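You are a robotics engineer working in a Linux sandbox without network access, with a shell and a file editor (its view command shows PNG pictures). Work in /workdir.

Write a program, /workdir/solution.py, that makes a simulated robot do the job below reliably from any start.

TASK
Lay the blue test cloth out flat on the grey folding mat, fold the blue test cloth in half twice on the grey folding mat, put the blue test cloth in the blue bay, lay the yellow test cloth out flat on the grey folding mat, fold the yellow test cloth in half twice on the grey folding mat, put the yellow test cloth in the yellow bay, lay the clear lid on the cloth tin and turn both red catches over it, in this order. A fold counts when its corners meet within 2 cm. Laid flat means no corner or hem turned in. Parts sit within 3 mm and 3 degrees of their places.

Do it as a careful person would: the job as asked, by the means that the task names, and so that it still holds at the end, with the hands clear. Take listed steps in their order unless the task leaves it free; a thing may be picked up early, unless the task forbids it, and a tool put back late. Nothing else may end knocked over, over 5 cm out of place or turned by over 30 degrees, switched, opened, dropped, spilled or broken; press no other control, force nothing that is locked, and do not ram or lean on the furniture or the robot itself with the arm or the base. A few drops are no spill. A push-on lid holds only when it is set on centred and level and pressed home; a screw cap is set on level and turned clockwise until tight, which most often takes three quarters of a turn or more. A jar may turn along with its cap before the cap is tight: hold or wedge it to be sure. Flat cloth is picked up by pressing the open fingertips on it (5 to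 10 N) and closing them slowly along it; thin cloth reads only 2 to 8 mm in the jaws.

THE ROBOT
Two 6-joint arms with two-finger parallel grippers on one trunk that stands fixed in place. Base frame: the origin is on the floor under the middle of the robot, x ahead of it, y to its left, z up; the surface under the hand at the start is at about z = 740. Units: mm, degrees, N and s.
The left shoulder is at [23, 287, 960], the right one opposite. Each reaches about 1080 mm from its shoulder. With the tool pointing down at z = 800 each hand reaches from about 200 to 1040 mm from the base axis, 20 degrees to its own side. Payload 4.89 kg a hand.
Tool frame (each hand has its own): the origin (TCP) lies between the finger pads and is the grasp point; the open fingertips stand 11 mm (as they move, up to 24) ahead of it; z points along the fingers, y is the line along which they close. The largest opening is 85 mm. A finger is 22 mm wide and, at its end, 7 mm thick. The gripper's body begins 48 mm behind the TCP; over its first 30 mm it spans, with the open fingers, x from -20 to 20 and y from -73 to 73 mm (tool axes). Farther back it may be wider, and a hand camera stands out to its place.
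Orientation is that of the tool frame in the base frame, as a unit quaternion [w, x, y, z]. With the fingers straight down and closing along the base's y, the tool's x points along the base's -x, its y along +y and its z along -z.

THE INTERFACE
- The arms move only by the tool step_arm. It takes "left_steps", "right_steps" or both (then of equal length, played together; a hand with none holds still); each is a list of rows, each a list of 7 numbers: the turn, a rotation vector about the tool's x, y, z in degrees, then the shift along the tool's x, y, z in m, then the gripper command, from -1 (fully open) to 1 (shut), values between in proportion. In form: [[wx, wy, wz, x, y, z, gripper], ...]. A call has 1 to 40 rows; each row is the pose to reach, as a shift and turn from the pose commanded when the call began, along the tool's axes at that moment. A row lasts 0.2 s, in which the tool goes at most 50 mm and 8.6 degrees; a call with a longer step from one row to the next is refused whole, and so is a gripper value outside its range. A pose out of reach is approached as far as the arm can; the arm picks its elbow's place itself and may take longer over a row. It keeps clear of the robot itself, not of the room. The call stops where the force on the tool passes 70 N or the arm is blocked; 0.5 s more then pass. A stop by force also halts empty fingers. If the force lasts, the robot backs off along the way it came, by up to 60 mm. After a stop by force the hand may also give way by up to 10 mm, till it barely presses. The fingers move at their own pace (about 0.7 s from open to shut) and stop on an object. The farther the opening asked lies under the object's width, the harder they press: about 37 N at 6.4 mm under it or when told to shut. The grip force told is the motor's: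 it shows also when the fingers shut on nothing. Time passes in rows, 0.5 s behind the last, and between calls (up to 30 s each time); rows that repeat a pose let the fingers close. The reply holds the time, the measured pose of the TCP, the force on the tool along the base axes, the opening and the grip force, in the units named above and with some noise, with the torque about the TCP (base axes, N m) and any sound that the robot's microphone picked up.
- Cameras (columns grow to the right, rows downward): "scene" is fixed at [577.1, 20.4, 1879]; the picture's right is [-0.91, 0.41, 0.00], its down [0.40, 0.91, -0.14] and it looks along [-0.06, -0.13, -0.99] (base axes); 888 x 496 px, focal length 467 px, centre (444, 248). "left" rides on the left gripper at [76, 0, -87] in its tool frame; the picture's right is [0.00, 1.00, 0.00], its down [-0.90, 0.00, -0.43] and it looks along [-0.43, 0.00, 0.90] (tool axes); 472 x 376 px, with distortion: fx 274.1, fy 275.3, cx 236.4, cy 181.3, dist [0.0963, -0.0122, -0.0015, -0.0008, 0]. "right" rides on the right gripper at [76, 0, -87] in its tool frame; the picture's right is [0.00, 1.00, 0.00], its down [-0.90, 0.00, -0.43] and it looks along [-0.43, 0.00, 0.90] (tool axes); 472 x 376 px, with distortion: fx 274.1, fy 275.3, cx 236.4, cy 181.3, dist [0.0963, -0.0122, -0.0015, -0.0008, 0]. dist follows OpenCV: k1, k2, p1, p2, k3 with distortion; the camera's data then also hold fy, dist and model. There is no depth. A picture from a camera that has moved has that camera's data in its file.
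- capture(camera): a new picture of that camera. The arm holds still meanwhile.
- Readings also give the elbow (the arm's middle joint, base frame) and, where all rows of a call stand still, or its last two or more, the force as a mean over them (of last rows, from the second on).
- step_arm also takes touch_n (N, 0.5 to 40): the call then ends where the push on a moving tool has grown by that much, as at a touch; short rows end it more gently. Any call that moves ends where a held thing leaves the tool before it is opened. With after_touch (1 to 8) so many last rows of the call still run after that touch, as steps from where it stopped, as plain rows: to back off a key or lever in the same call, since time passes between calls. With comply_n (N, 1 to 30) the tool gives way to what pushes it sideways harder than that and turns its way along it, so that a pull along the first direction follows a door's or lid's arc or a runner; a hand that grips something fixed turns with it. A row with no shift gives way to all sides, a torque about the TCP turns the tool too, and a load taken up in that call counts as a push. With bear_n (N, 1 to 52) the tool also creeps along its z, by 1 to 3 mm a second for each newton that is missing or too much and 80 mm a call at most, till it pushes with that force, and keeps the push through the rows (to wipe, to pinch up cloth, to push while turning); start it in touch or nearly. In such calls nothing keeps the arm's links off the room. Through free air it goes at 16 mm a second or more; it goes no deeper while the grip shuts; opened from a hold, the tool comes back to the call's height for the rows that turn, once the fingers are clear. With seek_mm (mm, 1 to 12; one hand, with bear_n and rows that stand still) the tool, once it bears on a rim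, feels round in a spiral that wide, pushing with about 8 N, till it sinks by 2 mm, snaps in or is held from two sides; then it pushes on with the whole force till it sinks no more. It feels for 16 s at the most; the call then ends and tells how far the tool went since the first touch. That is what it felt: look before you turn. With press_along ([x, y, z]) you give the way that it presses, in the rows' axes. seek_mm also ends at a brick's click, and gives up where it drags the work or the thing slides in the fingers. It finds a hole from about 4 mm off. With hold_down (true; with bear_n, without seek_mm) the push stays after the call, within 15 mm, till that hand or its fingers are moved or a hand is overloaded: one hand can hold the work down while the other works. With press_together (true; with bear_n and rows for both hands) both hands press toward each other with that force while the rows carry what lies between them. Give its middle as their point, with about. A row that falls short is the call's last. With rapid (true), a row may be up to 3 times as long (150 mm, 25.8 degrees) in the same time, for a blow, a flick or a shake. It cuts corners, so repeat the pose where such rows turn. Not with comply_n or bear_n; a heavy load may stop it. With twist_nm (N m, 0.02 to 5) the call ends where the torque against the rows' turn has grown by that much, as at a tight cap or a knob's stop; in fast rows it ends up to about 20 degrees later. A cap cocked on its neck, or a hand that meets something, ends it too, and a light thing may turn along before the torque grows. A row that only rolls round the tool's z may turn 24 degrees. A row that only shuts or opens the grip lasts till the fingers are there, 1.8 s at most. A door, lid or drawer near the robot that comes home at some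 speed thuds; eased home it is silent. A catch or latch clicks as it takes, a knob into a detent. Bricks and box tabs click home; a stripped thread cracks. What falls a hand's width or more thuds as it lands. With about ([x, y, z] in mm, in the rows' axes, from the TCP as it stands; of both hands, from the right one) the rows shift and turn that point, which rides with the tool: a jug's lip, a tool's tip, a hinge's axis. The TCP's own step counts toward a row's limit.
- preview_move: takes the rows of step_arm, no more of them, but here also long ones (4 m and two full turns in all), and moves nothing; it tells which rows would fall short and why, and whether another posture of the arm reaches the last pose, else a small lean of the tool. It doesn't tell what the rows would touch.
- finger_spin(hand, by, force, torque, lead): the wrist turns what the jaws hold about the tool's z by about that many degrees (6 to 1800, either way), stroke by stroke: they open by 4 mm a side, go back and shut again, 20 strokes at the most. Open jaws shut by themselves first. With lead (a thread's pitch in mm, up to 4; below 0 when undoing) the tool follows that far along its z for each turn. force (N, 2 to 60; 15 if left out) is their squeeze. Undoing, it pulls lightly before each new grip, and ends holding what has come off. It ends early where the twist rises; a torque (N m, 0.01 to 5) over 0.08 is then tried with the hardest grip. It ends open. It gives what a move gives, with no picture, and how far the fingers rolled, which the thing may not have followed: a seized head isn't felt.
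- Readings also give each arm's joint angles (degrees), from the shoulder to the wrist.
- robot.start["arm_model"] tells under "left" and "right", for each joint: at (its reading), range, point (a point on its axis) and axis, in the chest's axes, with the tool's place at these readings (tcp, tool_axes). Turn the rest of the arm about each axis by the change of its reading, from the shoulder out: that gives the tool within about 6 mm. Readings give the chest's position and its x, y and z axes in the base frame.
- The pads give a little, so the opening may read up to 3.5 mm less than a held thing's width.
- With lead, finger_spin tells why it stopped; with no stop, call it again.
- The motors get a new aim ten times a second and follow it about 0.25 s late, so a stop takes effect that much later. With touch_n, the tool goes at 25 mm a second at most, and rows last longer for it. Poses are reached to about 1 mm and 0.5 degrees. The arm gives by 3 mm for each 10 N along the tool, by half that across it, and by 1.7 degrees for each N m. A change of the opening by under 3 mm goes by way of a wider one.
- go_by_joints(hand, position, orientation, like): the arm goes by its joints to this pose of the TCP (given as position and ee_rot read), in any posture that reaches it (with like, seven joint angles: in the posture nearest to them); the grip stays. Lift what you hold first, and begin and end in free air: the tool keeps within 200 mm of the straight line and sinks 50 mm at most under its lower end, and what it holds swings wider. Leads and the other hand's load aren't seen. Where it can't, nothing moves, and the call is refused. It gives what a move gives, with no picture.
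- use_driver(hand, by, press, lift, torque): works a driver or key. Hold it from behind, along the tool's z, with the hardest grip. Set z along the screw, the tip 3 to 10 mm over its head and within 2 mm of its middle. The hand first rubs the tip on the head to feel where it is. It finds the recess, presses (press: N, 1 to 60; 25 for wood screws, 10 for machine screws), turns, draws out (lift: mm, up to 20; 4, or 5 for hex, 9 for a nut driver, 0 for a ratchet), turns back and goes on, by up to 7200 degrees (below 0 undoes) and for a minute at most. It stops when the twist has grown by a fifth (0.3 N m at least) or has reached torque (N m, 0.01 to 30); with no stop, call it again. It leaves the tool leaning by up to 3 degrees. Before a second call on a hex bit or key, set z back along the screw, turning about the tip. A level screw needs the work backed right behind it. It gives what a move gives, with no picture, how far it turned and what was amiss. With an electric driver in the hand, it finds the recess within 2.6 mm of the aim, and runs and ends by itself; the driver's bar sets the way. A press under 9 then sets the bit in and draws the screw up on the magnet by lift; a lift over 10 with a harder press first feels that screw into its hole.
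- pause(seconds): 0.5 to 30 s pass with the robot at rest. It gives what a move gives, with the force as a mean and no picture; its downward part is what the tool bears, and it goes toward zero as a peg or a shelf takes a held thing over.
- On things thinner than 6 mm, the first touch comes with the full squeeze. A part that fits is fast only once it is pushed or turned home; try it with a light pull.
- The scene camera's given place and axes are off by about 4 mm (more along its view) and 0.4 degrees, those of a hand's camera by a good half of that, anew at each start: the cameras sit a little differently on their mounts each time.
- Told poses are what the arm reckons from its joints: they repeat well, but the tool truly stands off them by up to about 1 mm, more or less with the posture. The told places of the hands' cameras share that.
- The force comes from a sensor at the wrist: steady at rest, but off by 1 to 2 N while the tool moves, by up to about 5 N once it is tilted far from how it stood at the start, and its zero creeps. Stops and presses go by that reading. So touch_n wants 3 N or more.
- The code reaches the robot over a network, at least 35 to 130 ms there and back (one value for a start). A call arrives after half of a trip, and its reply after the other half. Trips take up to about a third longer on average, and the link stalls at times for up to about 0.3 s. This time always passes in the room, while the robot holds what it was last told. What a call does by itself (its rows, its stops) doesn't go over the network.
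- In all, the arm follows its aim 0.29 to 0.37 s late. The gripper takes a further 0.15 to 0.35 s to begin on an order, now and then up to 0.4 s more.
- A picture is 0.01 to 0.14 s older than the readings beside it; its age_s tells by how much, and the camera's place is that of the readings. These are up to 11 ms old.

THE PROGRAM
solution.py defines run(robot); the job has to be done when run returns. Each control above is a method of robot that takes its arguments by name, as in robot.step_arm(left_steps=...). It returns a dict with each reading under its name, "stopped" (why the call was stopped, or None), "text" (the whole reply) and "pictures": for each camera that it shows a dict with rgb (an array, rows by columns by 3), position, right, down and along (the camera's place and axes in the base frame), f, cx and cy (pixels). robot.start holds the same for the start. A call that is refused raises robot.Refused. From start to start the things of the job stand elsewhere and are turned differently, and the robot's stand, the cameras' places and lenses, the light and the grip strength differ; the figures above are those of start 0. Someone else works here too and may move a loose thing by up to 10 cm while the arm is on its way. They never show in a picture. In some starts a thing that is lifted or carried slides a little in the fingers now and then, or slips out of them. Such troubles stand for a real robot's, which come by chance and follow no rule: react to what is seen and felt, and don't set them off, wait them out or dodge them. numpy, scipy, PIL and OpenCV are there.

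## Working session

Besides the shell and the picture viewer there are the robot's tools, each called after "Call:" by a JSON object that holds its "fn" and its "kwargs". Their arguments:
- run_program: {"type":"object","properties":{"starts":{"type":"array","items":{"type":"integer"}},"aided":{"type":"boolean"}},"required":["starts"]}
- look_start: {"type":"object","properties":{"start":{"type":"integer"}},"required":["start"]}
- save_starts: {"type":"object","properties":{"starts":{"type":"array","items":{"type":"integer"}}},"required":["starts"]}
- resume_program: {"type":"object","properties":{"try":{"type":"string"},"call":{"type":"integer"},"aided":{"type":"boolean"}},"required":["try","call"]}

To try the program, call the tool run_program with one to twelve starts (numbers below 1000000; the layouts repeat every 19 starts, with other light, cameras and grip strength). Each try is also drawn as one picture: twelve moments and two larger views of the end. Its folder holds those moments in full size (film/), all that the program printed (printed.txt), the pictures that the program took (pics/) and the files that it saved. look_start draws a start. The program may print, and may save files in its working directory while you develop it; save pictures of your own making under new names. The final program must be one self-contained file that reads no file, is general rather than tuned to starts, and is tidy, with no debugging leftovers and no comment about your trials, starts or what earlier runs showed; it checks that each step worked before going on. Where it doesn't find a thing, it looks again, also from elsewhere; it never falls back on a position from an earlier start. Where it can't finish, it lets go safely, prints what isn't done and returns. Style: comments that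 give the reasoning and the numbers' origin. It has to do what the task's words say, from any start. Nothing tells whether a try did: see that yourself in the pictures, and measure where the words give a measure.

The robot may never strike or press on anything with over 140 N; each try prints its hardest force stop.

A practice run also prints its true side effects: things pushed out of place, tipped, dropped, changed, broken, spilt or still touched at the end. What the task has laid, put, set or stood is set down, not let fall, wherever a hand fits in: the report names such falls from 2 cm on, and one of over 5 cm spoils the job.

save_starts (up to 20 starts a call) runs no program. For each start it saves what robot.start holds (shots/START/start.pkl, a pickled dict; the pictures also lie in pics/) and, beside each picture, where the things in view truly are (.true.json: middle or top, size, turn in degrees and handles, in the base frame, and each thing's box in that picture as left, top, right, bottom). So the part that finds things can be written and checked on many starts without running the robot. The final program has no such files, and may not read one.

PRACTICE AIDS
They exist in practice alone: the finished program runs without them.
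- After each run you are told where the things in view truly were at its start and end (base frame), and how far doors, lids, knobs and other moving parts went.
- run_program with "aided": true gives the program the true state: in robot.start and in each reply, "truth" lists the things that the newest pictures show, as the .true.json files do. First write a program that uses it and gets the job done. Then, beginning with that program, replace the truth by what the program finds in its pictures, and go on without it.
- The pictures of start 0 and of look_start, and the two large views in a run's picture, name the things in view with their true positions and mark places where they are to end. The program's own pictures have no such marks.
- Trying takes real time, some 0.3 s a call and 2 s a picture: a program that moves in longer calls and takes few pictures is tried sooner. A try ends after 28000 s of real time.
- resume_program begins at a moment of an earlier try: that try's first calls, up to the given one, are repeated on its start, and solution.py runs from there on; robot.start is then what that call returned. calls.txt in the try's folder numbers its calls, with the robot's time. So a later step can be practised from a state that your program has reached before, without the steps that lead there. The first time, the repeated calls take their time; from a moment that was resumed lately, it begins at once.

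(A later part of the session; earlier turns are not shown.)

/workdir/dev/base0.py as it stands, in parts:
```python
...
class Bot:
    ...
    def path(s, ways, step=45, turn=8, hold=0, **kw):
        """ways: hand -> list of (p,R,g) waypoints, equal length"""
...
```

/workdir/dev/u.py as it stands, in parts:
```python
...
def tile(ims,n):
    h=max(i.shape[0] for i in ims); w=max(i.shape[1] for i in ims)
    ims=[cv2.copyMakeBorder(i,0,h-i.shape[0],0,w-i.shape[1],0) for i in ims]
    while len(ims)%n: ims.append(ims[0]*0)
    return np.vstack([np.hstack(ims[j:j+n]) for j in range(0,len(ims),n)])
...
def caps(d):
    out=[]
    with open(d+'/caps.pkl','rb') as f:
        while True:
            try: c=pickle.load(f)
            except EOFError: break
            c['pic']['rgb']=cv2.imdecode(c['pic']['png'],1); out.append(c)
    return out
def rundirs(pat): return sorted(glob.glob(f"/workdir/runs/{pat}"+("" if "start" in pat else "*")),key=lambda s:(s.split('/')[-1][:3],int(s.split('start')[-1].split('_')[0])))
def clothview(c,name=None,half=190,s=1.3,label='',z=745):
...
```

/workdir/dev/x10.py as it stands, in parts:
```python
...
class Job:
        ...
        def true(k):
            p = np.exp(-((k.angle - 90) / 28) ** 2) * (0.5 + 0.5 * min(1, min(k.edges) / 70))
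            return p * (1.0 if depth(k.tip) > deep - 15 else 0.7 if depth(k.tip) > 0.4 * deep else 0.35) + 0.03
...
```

```bash
cd /workdir/dev; cat x10.py
```

```text
def cloth(name): return TRUTH[name + ' test cloth']
def corners(name): return np.array(cloth(name)['own_corners'])
def tell(name, tag=''): dbg('TRUE', tag, name, corners(name), str(cloth(name)['lies_open']), cloth(name)['top_z'])

class Grip:
    """Fingers start `wide` apart round `start` and meet at `end`."""
    def __init__(s, start, end, wide, yaw, lean=vec(0, 0), step=0.0):
        s.start, s.end, s.wide, s.yaw, s.lean, s.step, s.press = start, end, wide, wrap(yaw, 180), lean, step, 1.5
        s.floor = MAT_Z; s.shut = 0
    def axes(s, gap=0): return down(s.yaw, s.lean + unit(s.end - s.start) * np.degrees(s.step / (max(gap, 16) + 7)))
    def pose(s, gap, lift, step=None):
        r = s.axes(gap)
        z = s.floor + lift + 11 * abs(r[2, 0]) + (gap / 2 + 5) * abs(r[2, 1])
        return tips(at(s.end + (s.start - s.end) * gap / s.wide, z), r, max(gap, s.shut), step)
    def face(s, yaw):
        s.yaw = yaw + wrap(s.yaw - yaw, 180); return s
def pinch(spot, ridge, wide=45, lean=vec(0, 0)): return Grip(spot, spot, wide, heading(ridge), lean)
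def plough(rim, inward, depth=39, margin=12, step=1.5):
    return Grip(rim + inward * (depth - margin) / 2, rim + inward * depth, depth + margin, heading(inward) + 90, step=step)
def grey_of(pic, mat):
    pl = Plan(pic, mat, vec(175, 230), mm=4); ok = pl.seen & (np.hypot(pl.red, pl.blue) < 0.25)
    return np.median(pl.rgb[ok], 0)
def oblong(o, u):
    """corners of the outline's four-sided fit: (-u,+v), (-u,-v), (u,-v), (u,+v)"""
    (cx, cy), (w, h), ang = cv2.minAreaRect(o.points.astype(np.float32))
    u = way(heading(u) + wrap(ang - heading(u), 90)); c = vec(cx, cy)
    v = left_of(u); lines = []
    for n, t in ((-u, v), (-v, u), (u, v), (v, u)):
        d = (o.points - c) @ n; s_ = (o.points - c) @ t
        sel = (d > 0.7 * d.max()) & (np.abs(s_) < 0.75 * np.abs(s_).max())
        k = np.polyfit(s_[sel], d[sel], 1); lines.append((n - k[0] * t, k[1]))
    return np.array([c + np.linalg.solve([lines[i - 1][0], lines[i][0]], [lines[i - 1][1], lines[i][1]]) for i in range(4)])

class Job:
    spy = None
    def __init__(s, robot):
        s.arms = Arms(robot); s.robot = robot; s.grey = {}
        if 'grey folding mat' not in TRUTH: s.arms.look('scene')
        s.mat = np.array(TRUTH['grey folding mat']['top'][:2])
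        s.rng = np.random.default_rng(int(abs(s.arms.pos('right').sum() * 100) + 1000 * robot.start.get('pictures', {}).get('scene', {}).get('f', 0)))
    def park(s, h): return (at(s.mat + vec(-120, SIDE[h]*340), 1020), down(0), None)
    def view(s, xy, height=460, lean=-10):
        a = s.arms; axes = down(0, vec(lean, 0))
        cam = at(xy, MAT_Z) - height / np.cos(np.radians(16+lean)) * (down(0, vec(lean+16, 0))[:, 2])
        tcp = cam - axes @ vec(76, 0, -87)
        a.move({'right': [(tcp, axes, 85)], 'left': [s.park('left')]})
        pic = a.look('right')
        if 'right' not in s.grey: s.grey['right'] = grey_of(pic, s.mat)
        return pic
    def see(s, colour, xy=None, **kw):
        xy = s.mat if xy is None else xy
        pic = s.view(xy, **kw); pl = Plan(pic, xy, vec(260, 300), grey=s.grey["right"], z=MAT_Z+3)
        return find_cloth(pl, colour, pl.xy[..., 1] > s.mat[1] - 262)
    def take(s, grips, force=6.0, stride=9):
        a = s.arms
        for g in grips.values():
            if np.any(np.abs(g.start - s.mat) > (183, 238)): g.floor = TABLE_Z
        if not a.move({h: [g.pose(g.wide, 80), g.pose(g.wide, 25), ()] for h, g in grips.items()}): dbg('short'); return False
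        zero = {h: a.force(h)[2] for h in grips}
        for k in range(4):
            if not a.move({h: [g.pose(g.wide, -g.press, 9), (), ()] for h, g in grips.items()}, pressed=k > 0): return False
            felt = {h: a.force(h)[2] - zero[h] for h in grips}
            for h, g in grips.items(): g.press += 2.0 if felt[h] < 1 else (force - felt[h]) / 3.0
            if min(felt.values()) >= 1: break
        n = int(round(max(g.wide for g in grips.values()) / stride))
        shares = list(np.linspace(1, 0, n + 1)) + [0]
        for k in range(5):
            if a.play({h: [g.pose(g.wide * t0, -g.press * (0.5 + 0.5 * min(1, 3 * t0)))[:2] + (max(g.wide * t1, g.shut),) for t0, t1 in zip(shares, shares[1:])] for h, g in grips.items()}, pressed=True): break
            now = max(a.gap(h) / g.wide for h, g in grips.items())
            shares = [now] + [t for t in shares if t < now - 0.07 or t == 0]
        if s.spy: a.look('scene'); tell(s.spy, 'shut')
        a.move({h: [g.pose(0, 20, 12)] for h, g in grips.items()}, pressed=True)
        if s.spy: [a.look(h) for h in grips]; tell(s.spy, 'up')
        dbg('GRIP', *[a.gap(h) for h in grips], 'press', *[g.press for g in grips.values()])
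        return all(a.gap(h) > 1.0 for h in grips)
    def release(s, hands, onward=vec(0, 0), gap=28):
        a = s.arms
        a.move({h: [(None, None, gap), (), (a.pos(h) + at(onward * 30, 20), None, None, 20), (a.pos(h) + at(onward * 30, 70),)] for h in hands})
    def fetch(s, colour):
        a = s.arms
        if not s.grey: s.view(s.mat)
        for k in range(4):
            c = np.array(cloth(colour)['centre'][:2])
            o = s.see(colour, c, lean=10, height=380)
            k = min(o.corners, key=lambda k: abs(k.angle - 85) + 0.1 * norm(k.tip - vec(60, -420)) + 15 * s.rng.random() + 5 * max(0, norm(k.tip - vec(60, -420)) - 880))
            g = plough(k.tip, k.inward, 42)
            if s.take({'right': g}): break
            s.release(['right'])
        m = s.mat
        a.move({'right': [(at(g.end - vec(60, 0), 950),), (at(m + vec(30, 230), 1130), down(0)), (), (), tips(at(m + vec(0, -170), 765), down(0, vec(0, 20)), 0, 35)]})
        held = [a.pos('right')[:2]]
        s.release(['right'], vec(0, -1))
        return held
    def spread(s, o, pair, kind='B', depth=39, tilt=25, high=28, back=0, wide=60):
        a = s.arms; m = s.mat
        l, r = sorted(pair, key=lambda k: -k.tip[1] + 0.15 * k.tip[0])
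        sense = 1 if cross(l.tip - r.tip, o.centre - r.tip) > 0 else -1
        e = unit(l.tip - r.tip); n = sense * left_of(e)
        if kind == 'E': grips = {'left': plough(l.tip - 10 * e, n, depth), 'right': plough(r.tip + 10 * e, n, depth)}
        elif kind == 'S': grips = {h: pinch(k.tip + depth * k.inward, k.inward, wide) for h, k in zip(HANDS, (l, r))}
        else: grips = {'left': plough(l.tip, l.inward, depth), 'right': plough(r.tip, r.inward, depth)}
        pts = {h: g.end for h, g in grips.items()}
        rho = wrap(90 - heading(pts['left'] - pts['right']))
        mid = (pts['left'] + pts['right']) / 2; w = norm(pts['left'] - pts['right']) / 2
        best = None
        for fl in (-180, 0, 180):
            for fr in (-180, 0, 180):
                y = {'left': grips['left'].yaw + fl, 'right': grips['right'].yaw + fr}
                cam = {h: pts[h] - 85 * way(y[h]) for h in HANDS}
                gap_ = min(norm(cam['left'] - cam['right']) + 20, norm(cam['left'] - pts['right']), norm(cam['right'] - pts['left']))
                ext = max(max(SIDE[h] * v - 130, -SIDE[h] * v - 172) for h in HANDS for v in (y[h], y[h] + rho))
                cost = sum(abs(y[h] + rho / 2) for h in HANDS) + 8 * max(0, 140 - gap_) + 50 * max(0, ext)
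                if best is None or cost < best[0]: best = cost, y
        yaw = best[1]
        for h in HANDS: grips[h].yaw = yaw[h]
        dbg('PAIR', l.tip, r.tip, 'ang', l.angle, r.angle, 'rho', rho, 'sense', sense)
        if not s.take(grips):
            s.release(HANDS); return None
        x0 = max(m[0] - 220, 250) if sense > 0 else min(m[0] + 190, 745)
        goal = vec(x0, m[1] + 20)
        path = {h: [] for h in HANDS}
        for t, z in ((0.0, 850), (0.15, 950), (0.4, 1020), (0.7, 1045), (1, 1045)):
            for h in HANDS:
                path[h].append((at(mid + t * (goal - mid) + SIDE[h] * (w - 4) * way(90 - rho * (1 - t)), z), down(yaw[h] + rho * t)))
        if not a.move(path): dbg('short hang')
        for k in range(3):
            if a.force('right')[1] - a.force('left')[1] > 1.5 or min(a.gap(h) for h in HANDS) < 1: break
            if a.move({h: [(at(goal + vec(0, SIDE[h] * 180), 1045), None, None, 3.5)] for h in HANDS}, touch_n=3.0): break
        w = (a.pos('left')[1] - a.pos('right')[1]) / 2
        pull = (a.force('right')[1] - a.force('left')[1]) / 2
        dbg('WIDTH', 2 * w, pull, a.gap('left'), a.gap('right'))
        w -= min(6, 1 + pull * 1.2)
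        x1 = m[0] + sense * (135 - depth - 0.3 * high)
        y = lambda h: goal[1] + SIDE[h] * w
        ax = lambda h, t: down(yaw[h] + rho, vec(-sense * tilt * t, 0))
        if not a.move({h: [tips(vec(x0, y(h), 1000), ax(h, 0), 0), tips(vec(x1 - sense * 40, y(h), 800), ax(h, 1), 0, 35), tips(vec(x1, y(h), 777), ax(h, 1), 0, 20), tips(vec(x1 - sense * back, y(h), 742 + high), ax(h, 1), 0, 12)] for h in HANDS}): dbg('short lay')
        held = [vec(x1, y(h)) for h in HANDS]
        s.release(HANDS, vec(sense, 0) * (kind != 'S'), 28 if kind != 'S' else 40)
        return held
    def choose(s, o, held):
        ks = o.corners
        def depth(p):
            return norm(p - held[0]) if len(held) == 1 else abs(cross(unit(held[1] - held[0]), p - held[0]))
        deep = max(depth(k.tip) for k in ks)
        def true(k):
            p = np.exp(-((k.angle - 90) / 28) ** 2) * (0.5 + 0.5 * min(1, min(k.edges) / 70))
            return p * (1.0 if depth(k.tip) > deep - 15 else 0.7 if depth(k.tip) > 0.4 * deep else 0.35) + 0.03
        best = None
        for i, p in enumerate(ks):
            for q in ks[:i]:
                d = norm(p.tip + 36 * p.inward - q.tip - 36 * q.inward)
                if d < 115 or d > 400: continue
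                n = len(o.points); gapn = abs(p.index - q.index); arc = 2 * min(gapn, n - gapn)
                v = true(p) * true(q) * (1 if d < 245 else 0.25) * (1 if arc < 310 else 0.5) * np.exp(0.3 * s.rng.normal())
                if best is None or v > best[0]: best = v, (p, q)
        return best[1] if best else None
    def drape(s, grips, colour, spin, goal, d, hang=122, high=14, tilt=25, drag=30, look=False):
        """lift the held crease, turn it by spin, lay it with its middle at goal, moving along d"""
        a = s.arms
        mid = np.mean([g.end for g in grips.values()], 0)
        def pose(h, c, z, t, k=0, step=None):
            T = turn(UP, spin * t); g = grips[h]
            return tips(at(c, z) + T @ at(g.end - mid, 0), turn(at(left_of(d), 0), tilt * k) @ T @ g.axes(), 0, step)
        top = MAT_Z + hang + 30
        start = goal - d * (hang + drag)
        ok = a.move({h: [pose(h, mid, MAT_Z + hang * 0.7, 0, 0, 25), pose(h, mid, top, 0, 0, 25)] for h in grips})
        for cam in (look or ['scene']): a.look(cam)
        tell(colour, 'hang'); dbg('GAPS', *[a.gap(h) for h in grips])
        ok = a.move({h: [pose(h, start, top, 1, 0, 30), (), pose(h, goal - d * 50, MAT_Z + high + 18, 1, .8, 25), pose(h, goal, MAT_Z + high, 1, 1, 18)] for h in grips})
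        if not ok: dbg('short drape')
        s.release(list(grips), d, 24)
    def fold1(s, o, colour, spin=45, wide=45, inset=12, force=6, shift=6, **kw):
        q = oblong(o, vec(1, 0)); L, R = (q[0] + q[3]) / 2, (q[1] + q[2]) / 2; e = unit(L - R); yaw = heading(e); L = L - shift * left_of(e); R = R - shift * left_of(e)
        grips = {'left': pinch(L - inset * e, e, wide).face(-90), 'right': pinch(R + inset * e, e, wide).face(90)}
        dbg('FOLD1', q)
        if not s.take(grips, force, 7):
            s.release(HANDS); return False
        d = -way(spin)
        s.drape(grips, colour, spin - (yaw - 90), s.mat + d * 55, d, **kw)
        return True
    def fold2(s, o, colour, kind='P', wide=45, depth=39, force=6, step=4.5):
        q = oblong(o, way(45)); R, L = (q[0] + q[1]) / 2, (q[3] + q[2]) / 2; e = unit(L - R)
        dbg('FOLD2', q)
        if kind == 'P': grips = {'left': plough(L, -e, depth, step=step).face(-45), 'right': pinch(R + 14 * e, e, wide, e * 8).face(45)}
        else: grips = {'left': pinch(L - 12 * e, e, wide, -e * 3).face(-135), 'right': pinch(R + 14 * e, e, wide, e * 8).face(45)}
        if not s.take(grips, force, 7):
            s.release(HANDS); return False
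        d = -left_of(e)
        s.drape(grips, colour, 0, s.mat + d * 60, d, look=['right'])
        return True
    def carry(s, o, colour, kind='P', depth=39, tilt=28):
        a = s.arms
        q = oblong(o, way(-45)); rim = (q[2] + q[3]) / 2; d = left_of(unit(q[2] - q[3])); d *= np.sign(d @ way(-45))
        size = norm(rim - (q[0] + q[1]) / 2); dbg('CARRY', q)
        if kind == 'P': g = plough(rim, -d, depth, step=7).face(45); lead = depth
        else: g = pinch(rim - 14 * d, d, 45).face(-45); lead = 14
        if not s.take({'right': g}, 6, 7):
            s.release(['right']); return False
        bay = np.array(TRUTH[colour + ' bay']['top'][:2]); spin = -90 - heading(d)
        T = lambda xy, z, t, st=None, k=1: tips(at(xy, z), down(g.yaw + spin * k, vec(0, -t)), 0, st)
        L = size - lead
        a.move({'right': [T(g.end - d * 20, 800, 0, 20, 0), T(g.end - d * 50, 765 + L, 0, 25, 0)]}); a.look('scene'); tell(colour, 'hang')
        y = lambda v: bay + vec(0, v)
        end = -size / 2 + lead - 4
        ok = a.move({'right': [T(y(125), 768 + L, 0, 30), (), T(y(20), 812, tilt * .7, 20), T(y(end + 12), 785, tilt, 15), T(y(end), 764, tilt, 12)]})
        if not ok: dbg('short bay')
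        p = a.pos('right')
        a.move({'right': [(None, None, 24), (), (p + vec(0, 0, 30), None, None, 12), (p + vec(0, 60, 150),)]})
        a.move({'right': [(at(bay + vec(-100, 110), 1000), down(0, vec(0, -20)), 85)]}); a.look('right'); tell(colour, 'bay')
        return True
```

```bash
cd /workdir/dev; cat x13.py; cat e13.py; cat e8.py; cat rep.sh two.py allv.py raw.py u.py
```

```text
def fold1X(s, o, colour, wide=45, inset=12, force=6):
    q = oblong(o, vec(1, 0)); N, F = (q[0] + q[1]) / 2, (q[2] + q[3]) / 2; e = unit(F - N)
    grips = {'left': pinch(N + inset * e, e, wide).face(0), 'right': pinch(F - inset * e, e, wide).face(0)}
    dbg('FOLD1', q)
    if not s.take(grips, force, 7):
        s.release(HANDS); return False
    goal = vec(s.mat[0] - 10, min(s.mat[1] + 190, 50))
    s.drape(grips, colour, -heading(e), goal, vec(0, 1), look=['left'])
def fold2H(s, o, colour, depth=38, tilt=52, high=15, peak=70, inset=9, roll=0, extra=0):
    a = s.arms
    q = oblong(o, vec(1, 0)); dbg('FOLD2', q)
    v = unit(q[0] - q[1] + q[3] - q[2]); u = -left_of(v)
    grips, ends = {}, {}
    for h, near, far in (('left', q[0], q[3]), ('right', q[1], q[2])):
        g = plough(near - SIDE[h] * inset * v, u, depth, step=4.2).face(-90 * SIDE[h]); g.lean = -SIDE[h] * v * roll
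        grips[h] = g; ends[h] = far - SIDE[h] * inset * v - u * (depth - extra)
    s.take(grips, 7, 7); a.look('right'); tell(colour, 'held')
    def P(h, t, z, k, gap=0, step=22, off=0):
        g = grips[h]; ax = turn(at(v, 0), tilt * k) @ down(g.yaw, g.lean)
        return tips(at(g.end + t * (ends[h] - g.end) + off * u, MAT_Z + z), ax, gap, step)
    if not a.move({h: [P(h, .2, .7 * peak, .2), P(h, .5, peak, .6), P(h, .8, .65 * peak, .95), P(h, 1, high, 1, step=12), ()] for h in HANDS}): dbg('short fold')
    a.look('right'); a.look('left'); tell(colour, 'over')
    a.move({h: [P(h, 1, high + 9, 1, 20, off=-5), (), (), P(h, 1, high + 24, 0.85, 20, 12, 42), P(h, 1, 90, 0.3, 20, 40, 60)] for h in HANDS})
def fold2S(s, o, colour, depth=38, tilt=52, high=15, peak=75, inset=52, extra=3, h='right'):
    a = s.arms
    q = oblong(o, vec(1, 0)); dbg('FOLD2', q)
    v = unit(q[0] - q[1] + q[3] - q[2]); u = -left_of(v)
    g = plough(q[1] + inset * v, u, depth, step=4.2).face(90)
    end = q[2] + inset * v - u * (depth - extra)
    s.take({h: g}, 7, 7); a.look('right'); tell(colour, 'held')
    def P(t, z, k, gap=0, step=22, off=0):
        ax = turn(at(v, 0), tilt * k) @ down(g.yaw, g.lean)
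        return tips(at(g.end + t * (end - g.end) + off * u, MAT_Z + z), ax, gap, step)
    if not a.move({h: [P(.2, .7 * peak, .2), P(.5, peak, .6), P(.8, .65 * peak, .95), P(1, high, 1, step=12), ()]}): dbg('short fold')
    a.look('right'); tell(colour, 'over')
    a.move({h: [P(1, high + 9, 1, 20, off=-5), (), (), P(1, high + 24, 0.85, 20, 12, 42), P(1, 90, 0.3, 20, 40, 60)]})
def run(robot):
    j = Job(robot); a = j.arms
    colour = 'blue'
    o = j.see(colour); tell(colour, 'it')
    fold1X(j, o, colour)
    o = j.see(colour); tell(colour, 'fold1')
    fold2S(j, o, colour)
    o = j.see(colour); tell(colour, 'fold2')
def run(robot):
    j = Job(robot); a = j.arms; rng = j.rng
    pick = lambda *v: v[rng.integers(len(v))]
    colour = 'blue' if rng.random() < .5 else 'yellow'
    held = j.fetch(colour); good = 0
    for it in range(8):
        o = j.see(colour); tell(colour, f'it{it}')
        dbg('AREA', o.area, o.whole, len(o.corners))
        if cloth(colour)['lies_open'] >= (.95 if it < 6 else .9) and it >= 3: break
        if it == 7: return
        oc = corners(colour)[:, :2]
        near = [min(o.corners, key=lambda k: norm(k.tip - c)) for c in oc]
        ok = [norm(k.tip - c) < 20 and sorted(norm(c - d) for d in oc)[1] > 35 for k, c in zip(near, oc)]
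        pairs = [(near[i], near[i - 1]) for i in range(4) if ok[i] and ok[i - 1] and norm(oc[i] - oc[i - 1]) > 180]
        if pairs: pair = max(pairs, key=lambda p: sum(min(norm(k.tip - h) for h in held) for k in p) + 0.5 * abs(p[0].tip[1] - p[1].tip[1]))
        else: pair = j.choose(o, held)
        if pair is None:
            dbg('nopair'); held = j.fetch(colour); continue
        kw = {}
        if pairs and cloth(colour)['lies_open'] > .7:
            kw = dict(kind=pick('B', 'E'), depth=pick(30, 38), tilt=pick(0, 28), high=pick(12, 35))
            dbg('KW', *[f'{k}={v}' for k, v in kw.items()])
        held = j.spread(o, pair, **kw) or held
    for k in range(3):
        q = quad(o); e = unit(q[3] - q[2]); n = left_of(e); dep = pick(30, 38)
        kw = dict(tilt=pick(15, 30), high=pick(12, 25)); dbg('FOLD1', dep, kw, q)
        e2 = unit(q[0] - q[1])
        ok = j.fold({'left': Bite(q[3] - 14 * e, n, dep, -90), 'right': Bite(q[2] + 14 * e, n, dep, 90)}, {'left': q[0] - 14 * e2, 'right': q[1] + 14 * e2}, **kw)
        o = j.see(colour); tell(colour, 'fold1')
        if ok: break
    for k in range(3):
        q = quad(o); e = unit(q[3] - q[0]); n = -left_of(e); dep = pick(32, 40); e2 = unit(q[2] - q[1])
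        two = pick(0, 1); kw = dict(tilt=pick(15, 30), high=pick(14, 25), toe=4); dbg('FOLD2', two, dep, kw, q)
        if two:
            bs = {'left': Bite(q[0] + 12 * e, n, dep, 0), 'right': Bite(q[3] - 12 * e, n, dep, 170)}
            ok = j.fold(bs, {'left': q[1] + 12 * e2, 'right': q[2] - 12 * e2}, **kw)
        else: ok = j.fold({'right': Bite((q[0] + q[3]) / 2, n, dep, 0)}, {'right': (q[1] + q[2]) / 2}, **kw)
        o = j.see(colour); tell(colour, 'fold2')
        if ok: break
    bay = np.array(TRUTH[colour + ' bay']['top'][:2])
    for k in range(3):
        q = quad(o); e = unit(q[3] - q[0]); n = -left_of(e); dep = pick(34, 44); dbg('CARRY', dep, q)
        b = Bite((q[0] + q[3]) / 2, n, dep, 0)
        if j.pinch({'right': b}, toe=6): break
        j.release(['right']); o = j.see(colour)
    half = norm(q[0] - q[1]) / 2; L = 2 * half - dep
    T = lambda xy, z, t, st=None: tips(at(xy, z), down(0, vec(0, -t)), 0, st)
    a.move({'right': [T(b.spot + n * 20, 800, 0, 20), T(b.spot + n * 60, 930, 10)]}); a.look('scene'); tell(colour, 'hang')
    ok = a.move({'right': [T(bay + vec(0, 12 - half), 930, 25), (), T(bay + vec(0, 12 - half), 750 + L, 25, 25), T(bay + vec(0, half - dep - 25), 785, 25, 15), T(bay + vec(0, half - dep), 762, 25, 12)]})
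    if not ok: dbg('short bay')
    a.move({'right': [(None, None, 30), (), (a.pos('right') + vec(0, 20, 40), None, None, 15), (a.pos('right') + vec(0, 60, 150),)]})
    a.move({'right': [(at(bay + vec(-100, 110), 1000), down(0, vec(0, -20)), 85)]}); a.look('right'); tell(colour, 'bay')
date; R=$(ls ../runs | tail -1 | cut -c1-3); echo $R; grep -h -E "TRUE|GRIP|FOLD|STOP|Error|short|HEM|reach|CARRY" ../runs/$R*/log.txt | sed 's/\.0\b//g' | cut -c1-260; rm -f v/s.jpg; python3 raw.py $R "$@"
import sys,os,re
from u import *
rs=sorted({os.path.basename(d)[:3] for d in glob.glob('/workdir/runs/*')})[-int(sys.argv[1]):]; n=int(sys.argv[2])
ims=[]
for r in rs:
    for d in rundirs(r):
        for l in open(d+'/log.txt'):
            if re.search('TRUE|GRIP|STOP|Error|short|reach',l) and not re.search('TRUE (it|hang)',l): print(re.sub(r'\.0\b','',l.strip())[:260])
        cs=caps(d)
        for c in cs[-n:]:
            im=c['pic']['rgb'][:,:,::-1]
            if c is cs[-1]: im=clothview(c,None,half=110,s=.585,label=r)
            im=im.astype(np.float32); im=np.clip(255*(im/np.percentile(im,98))**0.75*0.85,0,255).astype(np.uint8).copy()
            ims.append(im)
cv2.imwrite('v/s.jpg',tile(ims,n),[1,85])
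import sys
from u import *
ims=[]
for d in rundirs(sys.argv[1]):
    for c in caps(d):
        if c['camera']=='scene' or (len(sys.argv)>2 and c['n']<int(sys.argv[2])): continue
        ims.append(clothview(c,None,half=180,s=.9,label=d.split('/')[-1]+' '+str(c['n'])))
cv2.imwrite('v/s.jpg',tile(ims,4),[1,88])
import sys,os
from u import *
ims=[]; sel=[int(x) for x in sys.argv[2:]]; Z=float(os.environ.get('Z',1))
for d in rundirs(sys.argv[1]):
    for c in caps(d):
        if (sel and c['n'] not in sel) or (c['camera']=='scene' and not sel): continue
        im=c['pic']['rgb'][:,:,::-1].astype(np.float32); im=np.clip(255*(im/np.percentile(im,98))**0.75*0.85,0,255).astype(np.uint8).copy()
        if Z>1:
            h,w=im.shape[:2]; cy=int(os.environ.get('CY',200)); im=cv2.resize(im[cy-int(h/Z/2):cy+int(h/Z/2),int(w/2-w/Z/2):int(w/2+w/Z/2)],(w,h),interpolation=cv2.INTER_CUBIC)
        cv2.putText(im,str(c['n'])+c['camera'],(4,14),0,.5,(0,0,255),1); ims.append(im)
cv2.imwrite('v/s.jpg',tile(ims,3),[1,88])
import cv2,numpy as np,pickle,json
def project(p,P):
    P=np.asarray(P,float); d=P-np.asarray(p['position'])
    z=d@np.asarray(p['along']); x=d@np.asarray(p['right'])/z; y=d@np.asarray(p['down'])/z
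    if 'dist' in p:
        k1,k2,p1,p2,k3=p['dist']; r2=np.minimum(x*x+y*y,3); g=1+k1*r2+k2*r2*r2+k3*r2**3
        x,y=x*g+2*p1*x*y+p2*(r2+2*x*x),y*g+p1*(r2+2*y*y)+2*p2*x*y
    u=p['cx']+p['f']*x; v=p['cy']+p.get('fy',p['f'])*y
    return np.stack([np.where(z>0,u,-1e4),np.where(z>0,v,-1e4)],-1)
def ortho(p,x0,x1,y0,y1,z,s=1.0,grid=0):
    xs=np.arange(x1,x0,-s); ys=np.arange(y1,y0,-s)
    X,Y=np.meshgrid(xs,ys,indexing='ij')
    uv=project(p,np.stack([X,Y,np.full_like(X,z,dtype=float)],-1)).astype(np.float32)
    im=cv2.remap(np.ascontiguousarray(p['rgb'][:,:,::-1]),uv[...,0],uv[...,1],cv2.INTER_CUBIC)
    if grid:
        for x in range(int(np.ceil(x0/grid))*grid,int(x1),grid):
            r=int((x1-x)/s); cv2.line(im,(0,r),(12,r),(0,0,255)); cv2.putText(im,str(x),(14,r+4),0,.4,(0,255,255))
            for y in range(int(np.ceil(y0/grid))*grid,int(y1),grid):
                c=int((y1-y)/s); cv2.circle(im,(c,r),1,(0,0,255),-1)
        for y in range(int(np.ceil(y0/grid))*grid,int(y1),grid):
            c=int((y1-y)/s); cv2.line(im,(c,0),(c,12),(0,0,255)); cv2.putText(im,str(y),(c-12,24),0,.4,(0,255,255))
    return im
def loadpic(path):
    p=json.load(open(path[:-4]+'.json')); p['rgb']=cv2.imread(path)[:,:,::-1].copy(); return p
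def tile(ims,n):
    h=max(i.shape[0] for i in ims); w=max(i.shape[1] for i in ims)
    ims=[cv2.copyMakeBorder(i,0,h-i.shape[0],0,w-i.shape[1],0) for i in ims]
    while len(ims)%n: ims.append(ims[0]*0)
    return np.vstack([np.hstack(ims[j:j+n]) for j in range(0,len(ims),n)])
import glob
def caps(d):
    out=[]
    with open(d+'/caps.pkl','rb') as f:
        while True:
            try: c=pickle.load(f)
            except EOFError: break
            c['pic']['rgb']=cv2.imdecode(c['pic']['png'],1); out.append(c)
    return out
def rundirs(pat): return sorted(glob.glob(f"/workdir/runs/{pat}"+("" if "start" in pat else "*")),key=lambda s:(s.split('/')[-1][:3],int(s.split('start')[-1].split('_')[0])))
def clothview(c,name=None,half=190,s=1.3,label='',z=745):
    ts=[t for n,t in c['truth'].items() if 'test cloth' in n and (name is None or name in n)]
    if not ts: return np.zeros((10,10,3),np.uint8)
    t=min(ts,key=lambda t:t['centre'][0])
    x,y,_=t['centre']
    im=ortho(c['pic'],x-half,x+half,y-half,y+half,z,s)
    for k,o in enumerate(t['own_corners']):
        q=(int((y+half-o[1])/s),int((x+half-o[0])/s)); cv2.circle(im,q,2,(0,0,255),-1); cv2.putText(im,f'{k}:{int(o[2]-742)}',q,0,.4,(255,255,255))
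    cv2.putText(im,label,(4,14),0,.5,(0,0,255),1)
    return im
```

```bash
cd /workdir; python3 -c "
import json
t=json.load(open('shots/0/pics/000_scene.true.json')) if __import__('os').path.exists('shots/0/pics/000_scene.true.json') else None
print(json.dumps(t)[:3500])"; ls shots/0 shots/0/pics; ls runs | tail -30
```

```text
{"time_s": 0.0, "things": [{"name": "blue test cloth", "centre": [859.0, 57.0, 754.0], "corners": [[976.0, 97.0, 756.0], [819.0, 130.0, 745.0], [733.0, 14.0, 741.0], [923.0, -62.0, 755.0]], "top_z": 786.0, "own_corners": [[763.0, 61.0, 741.0], [733.0, 14.0, 741.0], [908.0, -65.0, 764.0], [946.0, 132.0, 745.0]], "lies_open": 0.4, "box": [289, 339, 386, 424]}, {"name": "grey folding mat", "top": [545.0, -82.0, 742.0], "size": [476.0, 366.0], "yaw": -90.0}, {"name": "blue bay", "top": [500.0, -442.0, 744.0], "size": [174.0, 174.0], "yaw": -90.0}, {"name": "yellow test cloth", "centre": [867.0, -191.0, 761.0], "corners": [[967.0, -228.0, 741.0], [828.0, -100.0, 755.0], [794.0, -163.0, 741.0], [908.0, -307.0, 741.0]], "top_z": 801.0, "own_corners": [[837.0, -119.0, 756.0], [829.0, -224.0, 741.0], [920.0, -296.0, 741.0], [948.0, -167.0, 741.0]], "lies_open": 0.27, "box": [253, 246, 336, 312]}, {"name": "yellow bay", "top": [680.0, -442.0, 744.0], "size": [174.0, 174.0], "yaw": -90.0}, {"name": "clear tin lid", "centre": [659.0, 292.0, 757.0], "size": [184.0, 358.0, 34.0], "yaw": 89.0, "tilt": 0, "foot_top_z": [740.0, 774.0], "box": [373, 393, 546, 496]}, {"name": "front turn catch", "centre": [398.0, -438.0, 800.0], "handles": [[398.0, -442.0, 804.0]], "moves": "turns", "axis": [0.0, 0.0, -1.0], "pivot": [398.0, -442.0, 792.0], "now": -0.0, "shut_open": [0.0, 90.0], "box": [432, 105, 442, 123]}, {"name": "cloth tin", "centre": [590.0, -442.0, 765.0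], "size": [184.0, 402.0, 51.0], "yaw": -90.0, "tilt": 0, "foot_top_z": [740.0, 791.0], "box": [282, 83, 446, 210]}, {"name": "back turn catch", "centre": [782.0, -438.0, 800.0], "handles": [[782.0, -442.0, 804.0]], "moves": "turns", "axis": [0.0, 0.0, 1.0], "pivot": [782.0, -442.0, 792.0], "now": 0.0, "shut_open": [0.0, 90.0], "box": [284, 166, 296, 184]}]}
shots/0:
pics
start.pkl

shots/0/pics:
000_left.json
000_left.png
000_left.true.json
000_right.json
000_right.png
000_right.true.json
000_scene.json
000_scene.png
000_scene.true.json
028_start24
029_start24
030_start34
031_start24
032_start24
033_start24
034_start34
035_start1
035_start12
035_start9
036_start11
036_start12
036_start13
036_start14
036_start6
036_start8
037_start10
037_start11
037_start13
037_start14
037_start6
037_start8
038_start10
038_start13
038_start14
038_start7
039_start10
039_start13
039_start14
039_start7
```

View /workdir/start0/pics/000_scene.png

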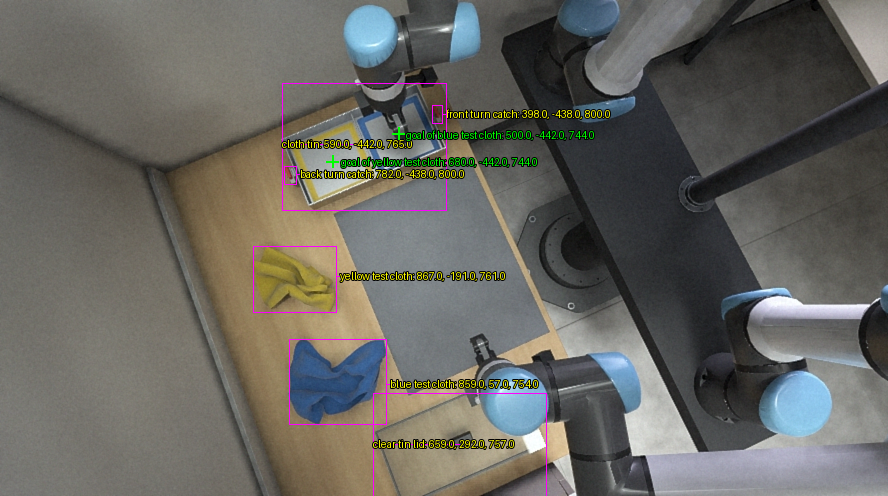

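```bash
cd /workdir; for d in runs/0{0,1,2}*; do n=$(grep -c "TRUE it" $d/log.txt 2>/dev/null); if [ "${n:-0}" -gt 1 ]; then echo "$(basename $d) $(grep -E 'TRUE it|WIDTH|nopair' $d/log.txt | awk '/TRUE/{printf "%s ", $(NF-1)} /WIDTH/{printf "(w%d) ", $2} /nopair/{printf "np "}') | $(tail -1 $d/log.txt | grep -o '^\[[^]]*\]')"; fi; done
```

```text
007_start0 0.41 0.39 (w164) 0.46 (w207) 0.64 (w240) 0.89 0.9  | 
007_start11 0.5 0.47 (w181) 0.65 (w193) 0.74 (w173) 0.69 (w183) 0.75  | 
007_start14 0.33 (w387) 0.45 (w226) 0.45 (w253) 0.4 (w266) 0.43 (w244) 0.42  | 
007_start15 0.33 (w227) 0.77 0.76 (w238) 0.88 (w263) 0.96  | 
007_start16 0.38 0.36 (w299) 0.66 0.62 (w225) 0.9 0.87  | 
007_start18 0.47 (w126) 0.54 0.54 (w219) 0.91 (w229) 0.89 0.87  | 
007_start3 0.4 (w313) 0.64 0.63 0.64 (w274) 0.93 (w243) 0.95  | 
007_start4 0.34 (w229) 0.42 (w200) 0.43 (w269) 0.94  | 
007_start5 0.41 (w154) 0.65 (w165) 0.69 (w207) 0.67 (w273) 0.8 0.78  | 
007_start9 0.33 (w243) 0.93 (w239) 0.93 0.93 0.92 0.9  | 
008_start19 0.45 0.43 0.44 0.42 (w225) 0.79 0.8 (w261) 0.9 0.91 (w390) 0.51 0.52  | 
008_start22 0.33 (w218) 0.65 0.66 (w238) 0.89 0.95 (w236) 0.98 0.86 (w238) 0.8 (w240) 0.88 (w255) 0.92  | 
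008_start23 0.55 0.55 0.55 0.55 0.55 0.54 (w143) 0.55 (w276) 0.94 0.96 0.94  | 
008_start24 0.37 0.37 0.37 0.37 0.37 0.37 0.37 0.37 0.37 0.37  | 
008_start28 0.29 (w162) 0.52 (w162) 0.52 (w163) 0.66 (w249) 0.91 0.9 (w251) 0.97 0.98 (w255) 0.91 0.91  | 
008_start30 0.34 (w209) 0.59 (w244) 0.88 (w278) 0.36 (w291) 0.41 (w224) 0.61 0.6 0.6 (w233) 0.82 (w240) 0.84  | 
008_start33 0.35 (w234) 0.74 (w248) 0.95 (w248) 1.0 1.0 0.96 0.89 (w251) 0.94 (w258) 0.92 (w272) 0.99  | 
008_start34 0.34 (w148) 0.46 (w198) 0.77 (w263) 0.84 (w232) 0.95 (w243) 0.93 0.92 (w255) 0.86 0.85 (w254) 0.89  | 
008_start35 0.49 (w175) 0.43 (w240) 0.87 0.91 0.91 0.9 (w253) 0.94 0.91 (w241) 0.84 (w259) 0.96  | 
008_start37 0.42 0.42 (w189) 0.69 0.69 (w221) 0.75 (w219) 0.68 (w259) 0.83 0.86 0.82 0.8  | 
008_start38 0.4 0.36 0.37 (w269) 0.64 (w258) 0.92 0.92 0.9 (w236) 0.87 0.84 (w245) 0.88  | 
008_start41 0.44 (w179) 0.67 (w198) 0.73 0.73 (w257) 0.84 0.86 (w252) 0.41 (w282) 0.59 (w216) 0.92 0.97  | 
009_start19 0.47 (w237) 0.68 (w218) 0.94 (w231) 0.97  | 
009_start22 0.46 0.45 (w218) 0.79 (w242) 0.95  | 
009_start23 0.6 (w150) 0.78 0.76 0.76 (w240) 0.89 (w251) 0.96  | 
009_start24 0.45 (w217) 0.75 (w229) 0.98 (w226) 0.91 (w245) 1.0  | 
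009_start28 0.53 (w232) 0.97 (w247) 0.94 (w225) 0.92 (w247) 0.95  | 
009_start30 0.53 (w224) 0.95 (w264) 1.0 (w245) 0.98  | 
009_start33 0.47 (w233) 0.83 (w264) 0.96 0.93 (w253) 0.98  | 
009_start34 0.51 (w241) 0.98 0.93 (w237) 0.83 (w241) 1.0  | 
009_start35 0.48 (w237) 0.98 (w237) 0.96 (w249) 0.92 (w231) 0.95  | 
009_start38 0.43 (w170) 0.43 (w234) 0.86 0.87 (w243) 0.98  | 
009_start41 0.39 (w251) 0.5 (w235) 0.98 (w242) 0.97  | 
```

```bash
cd /workdir/dev; cat > t9.py <<'E'
from u import *
ims=[]
for d in rundirs('009'):
    for c in caps(d):
        if c['camera']!='right': continue
        ts=[t for n,t in c['truth'].items() if 'test cloth' in n]
        if not ts: continue
        t=min(ts,key=lambda t:t['centre'][0])
        if t['lies_open']>=0.9 and t['centre'][0]<700:
            im=clothview(c,None,half=175,s=1.1,label=d.split('start')[-1]+' '+str(c['n'])+' '+str(t['lies_open']))
            im=im.astype(np.float32); im=np.clip(255*(im/np.percentile(im,98))**0.8*0.85,0,255).astype(np.uint8).copy()
            ims.append(im)
print(len(ims))
cv2.imwrite('v/s.jpg',tile(ims[:25],5),[1,85])
E
python3 t9.py; grep -h KW ../runs/009*/log.txt | wc -l
```

```text
28
26
```

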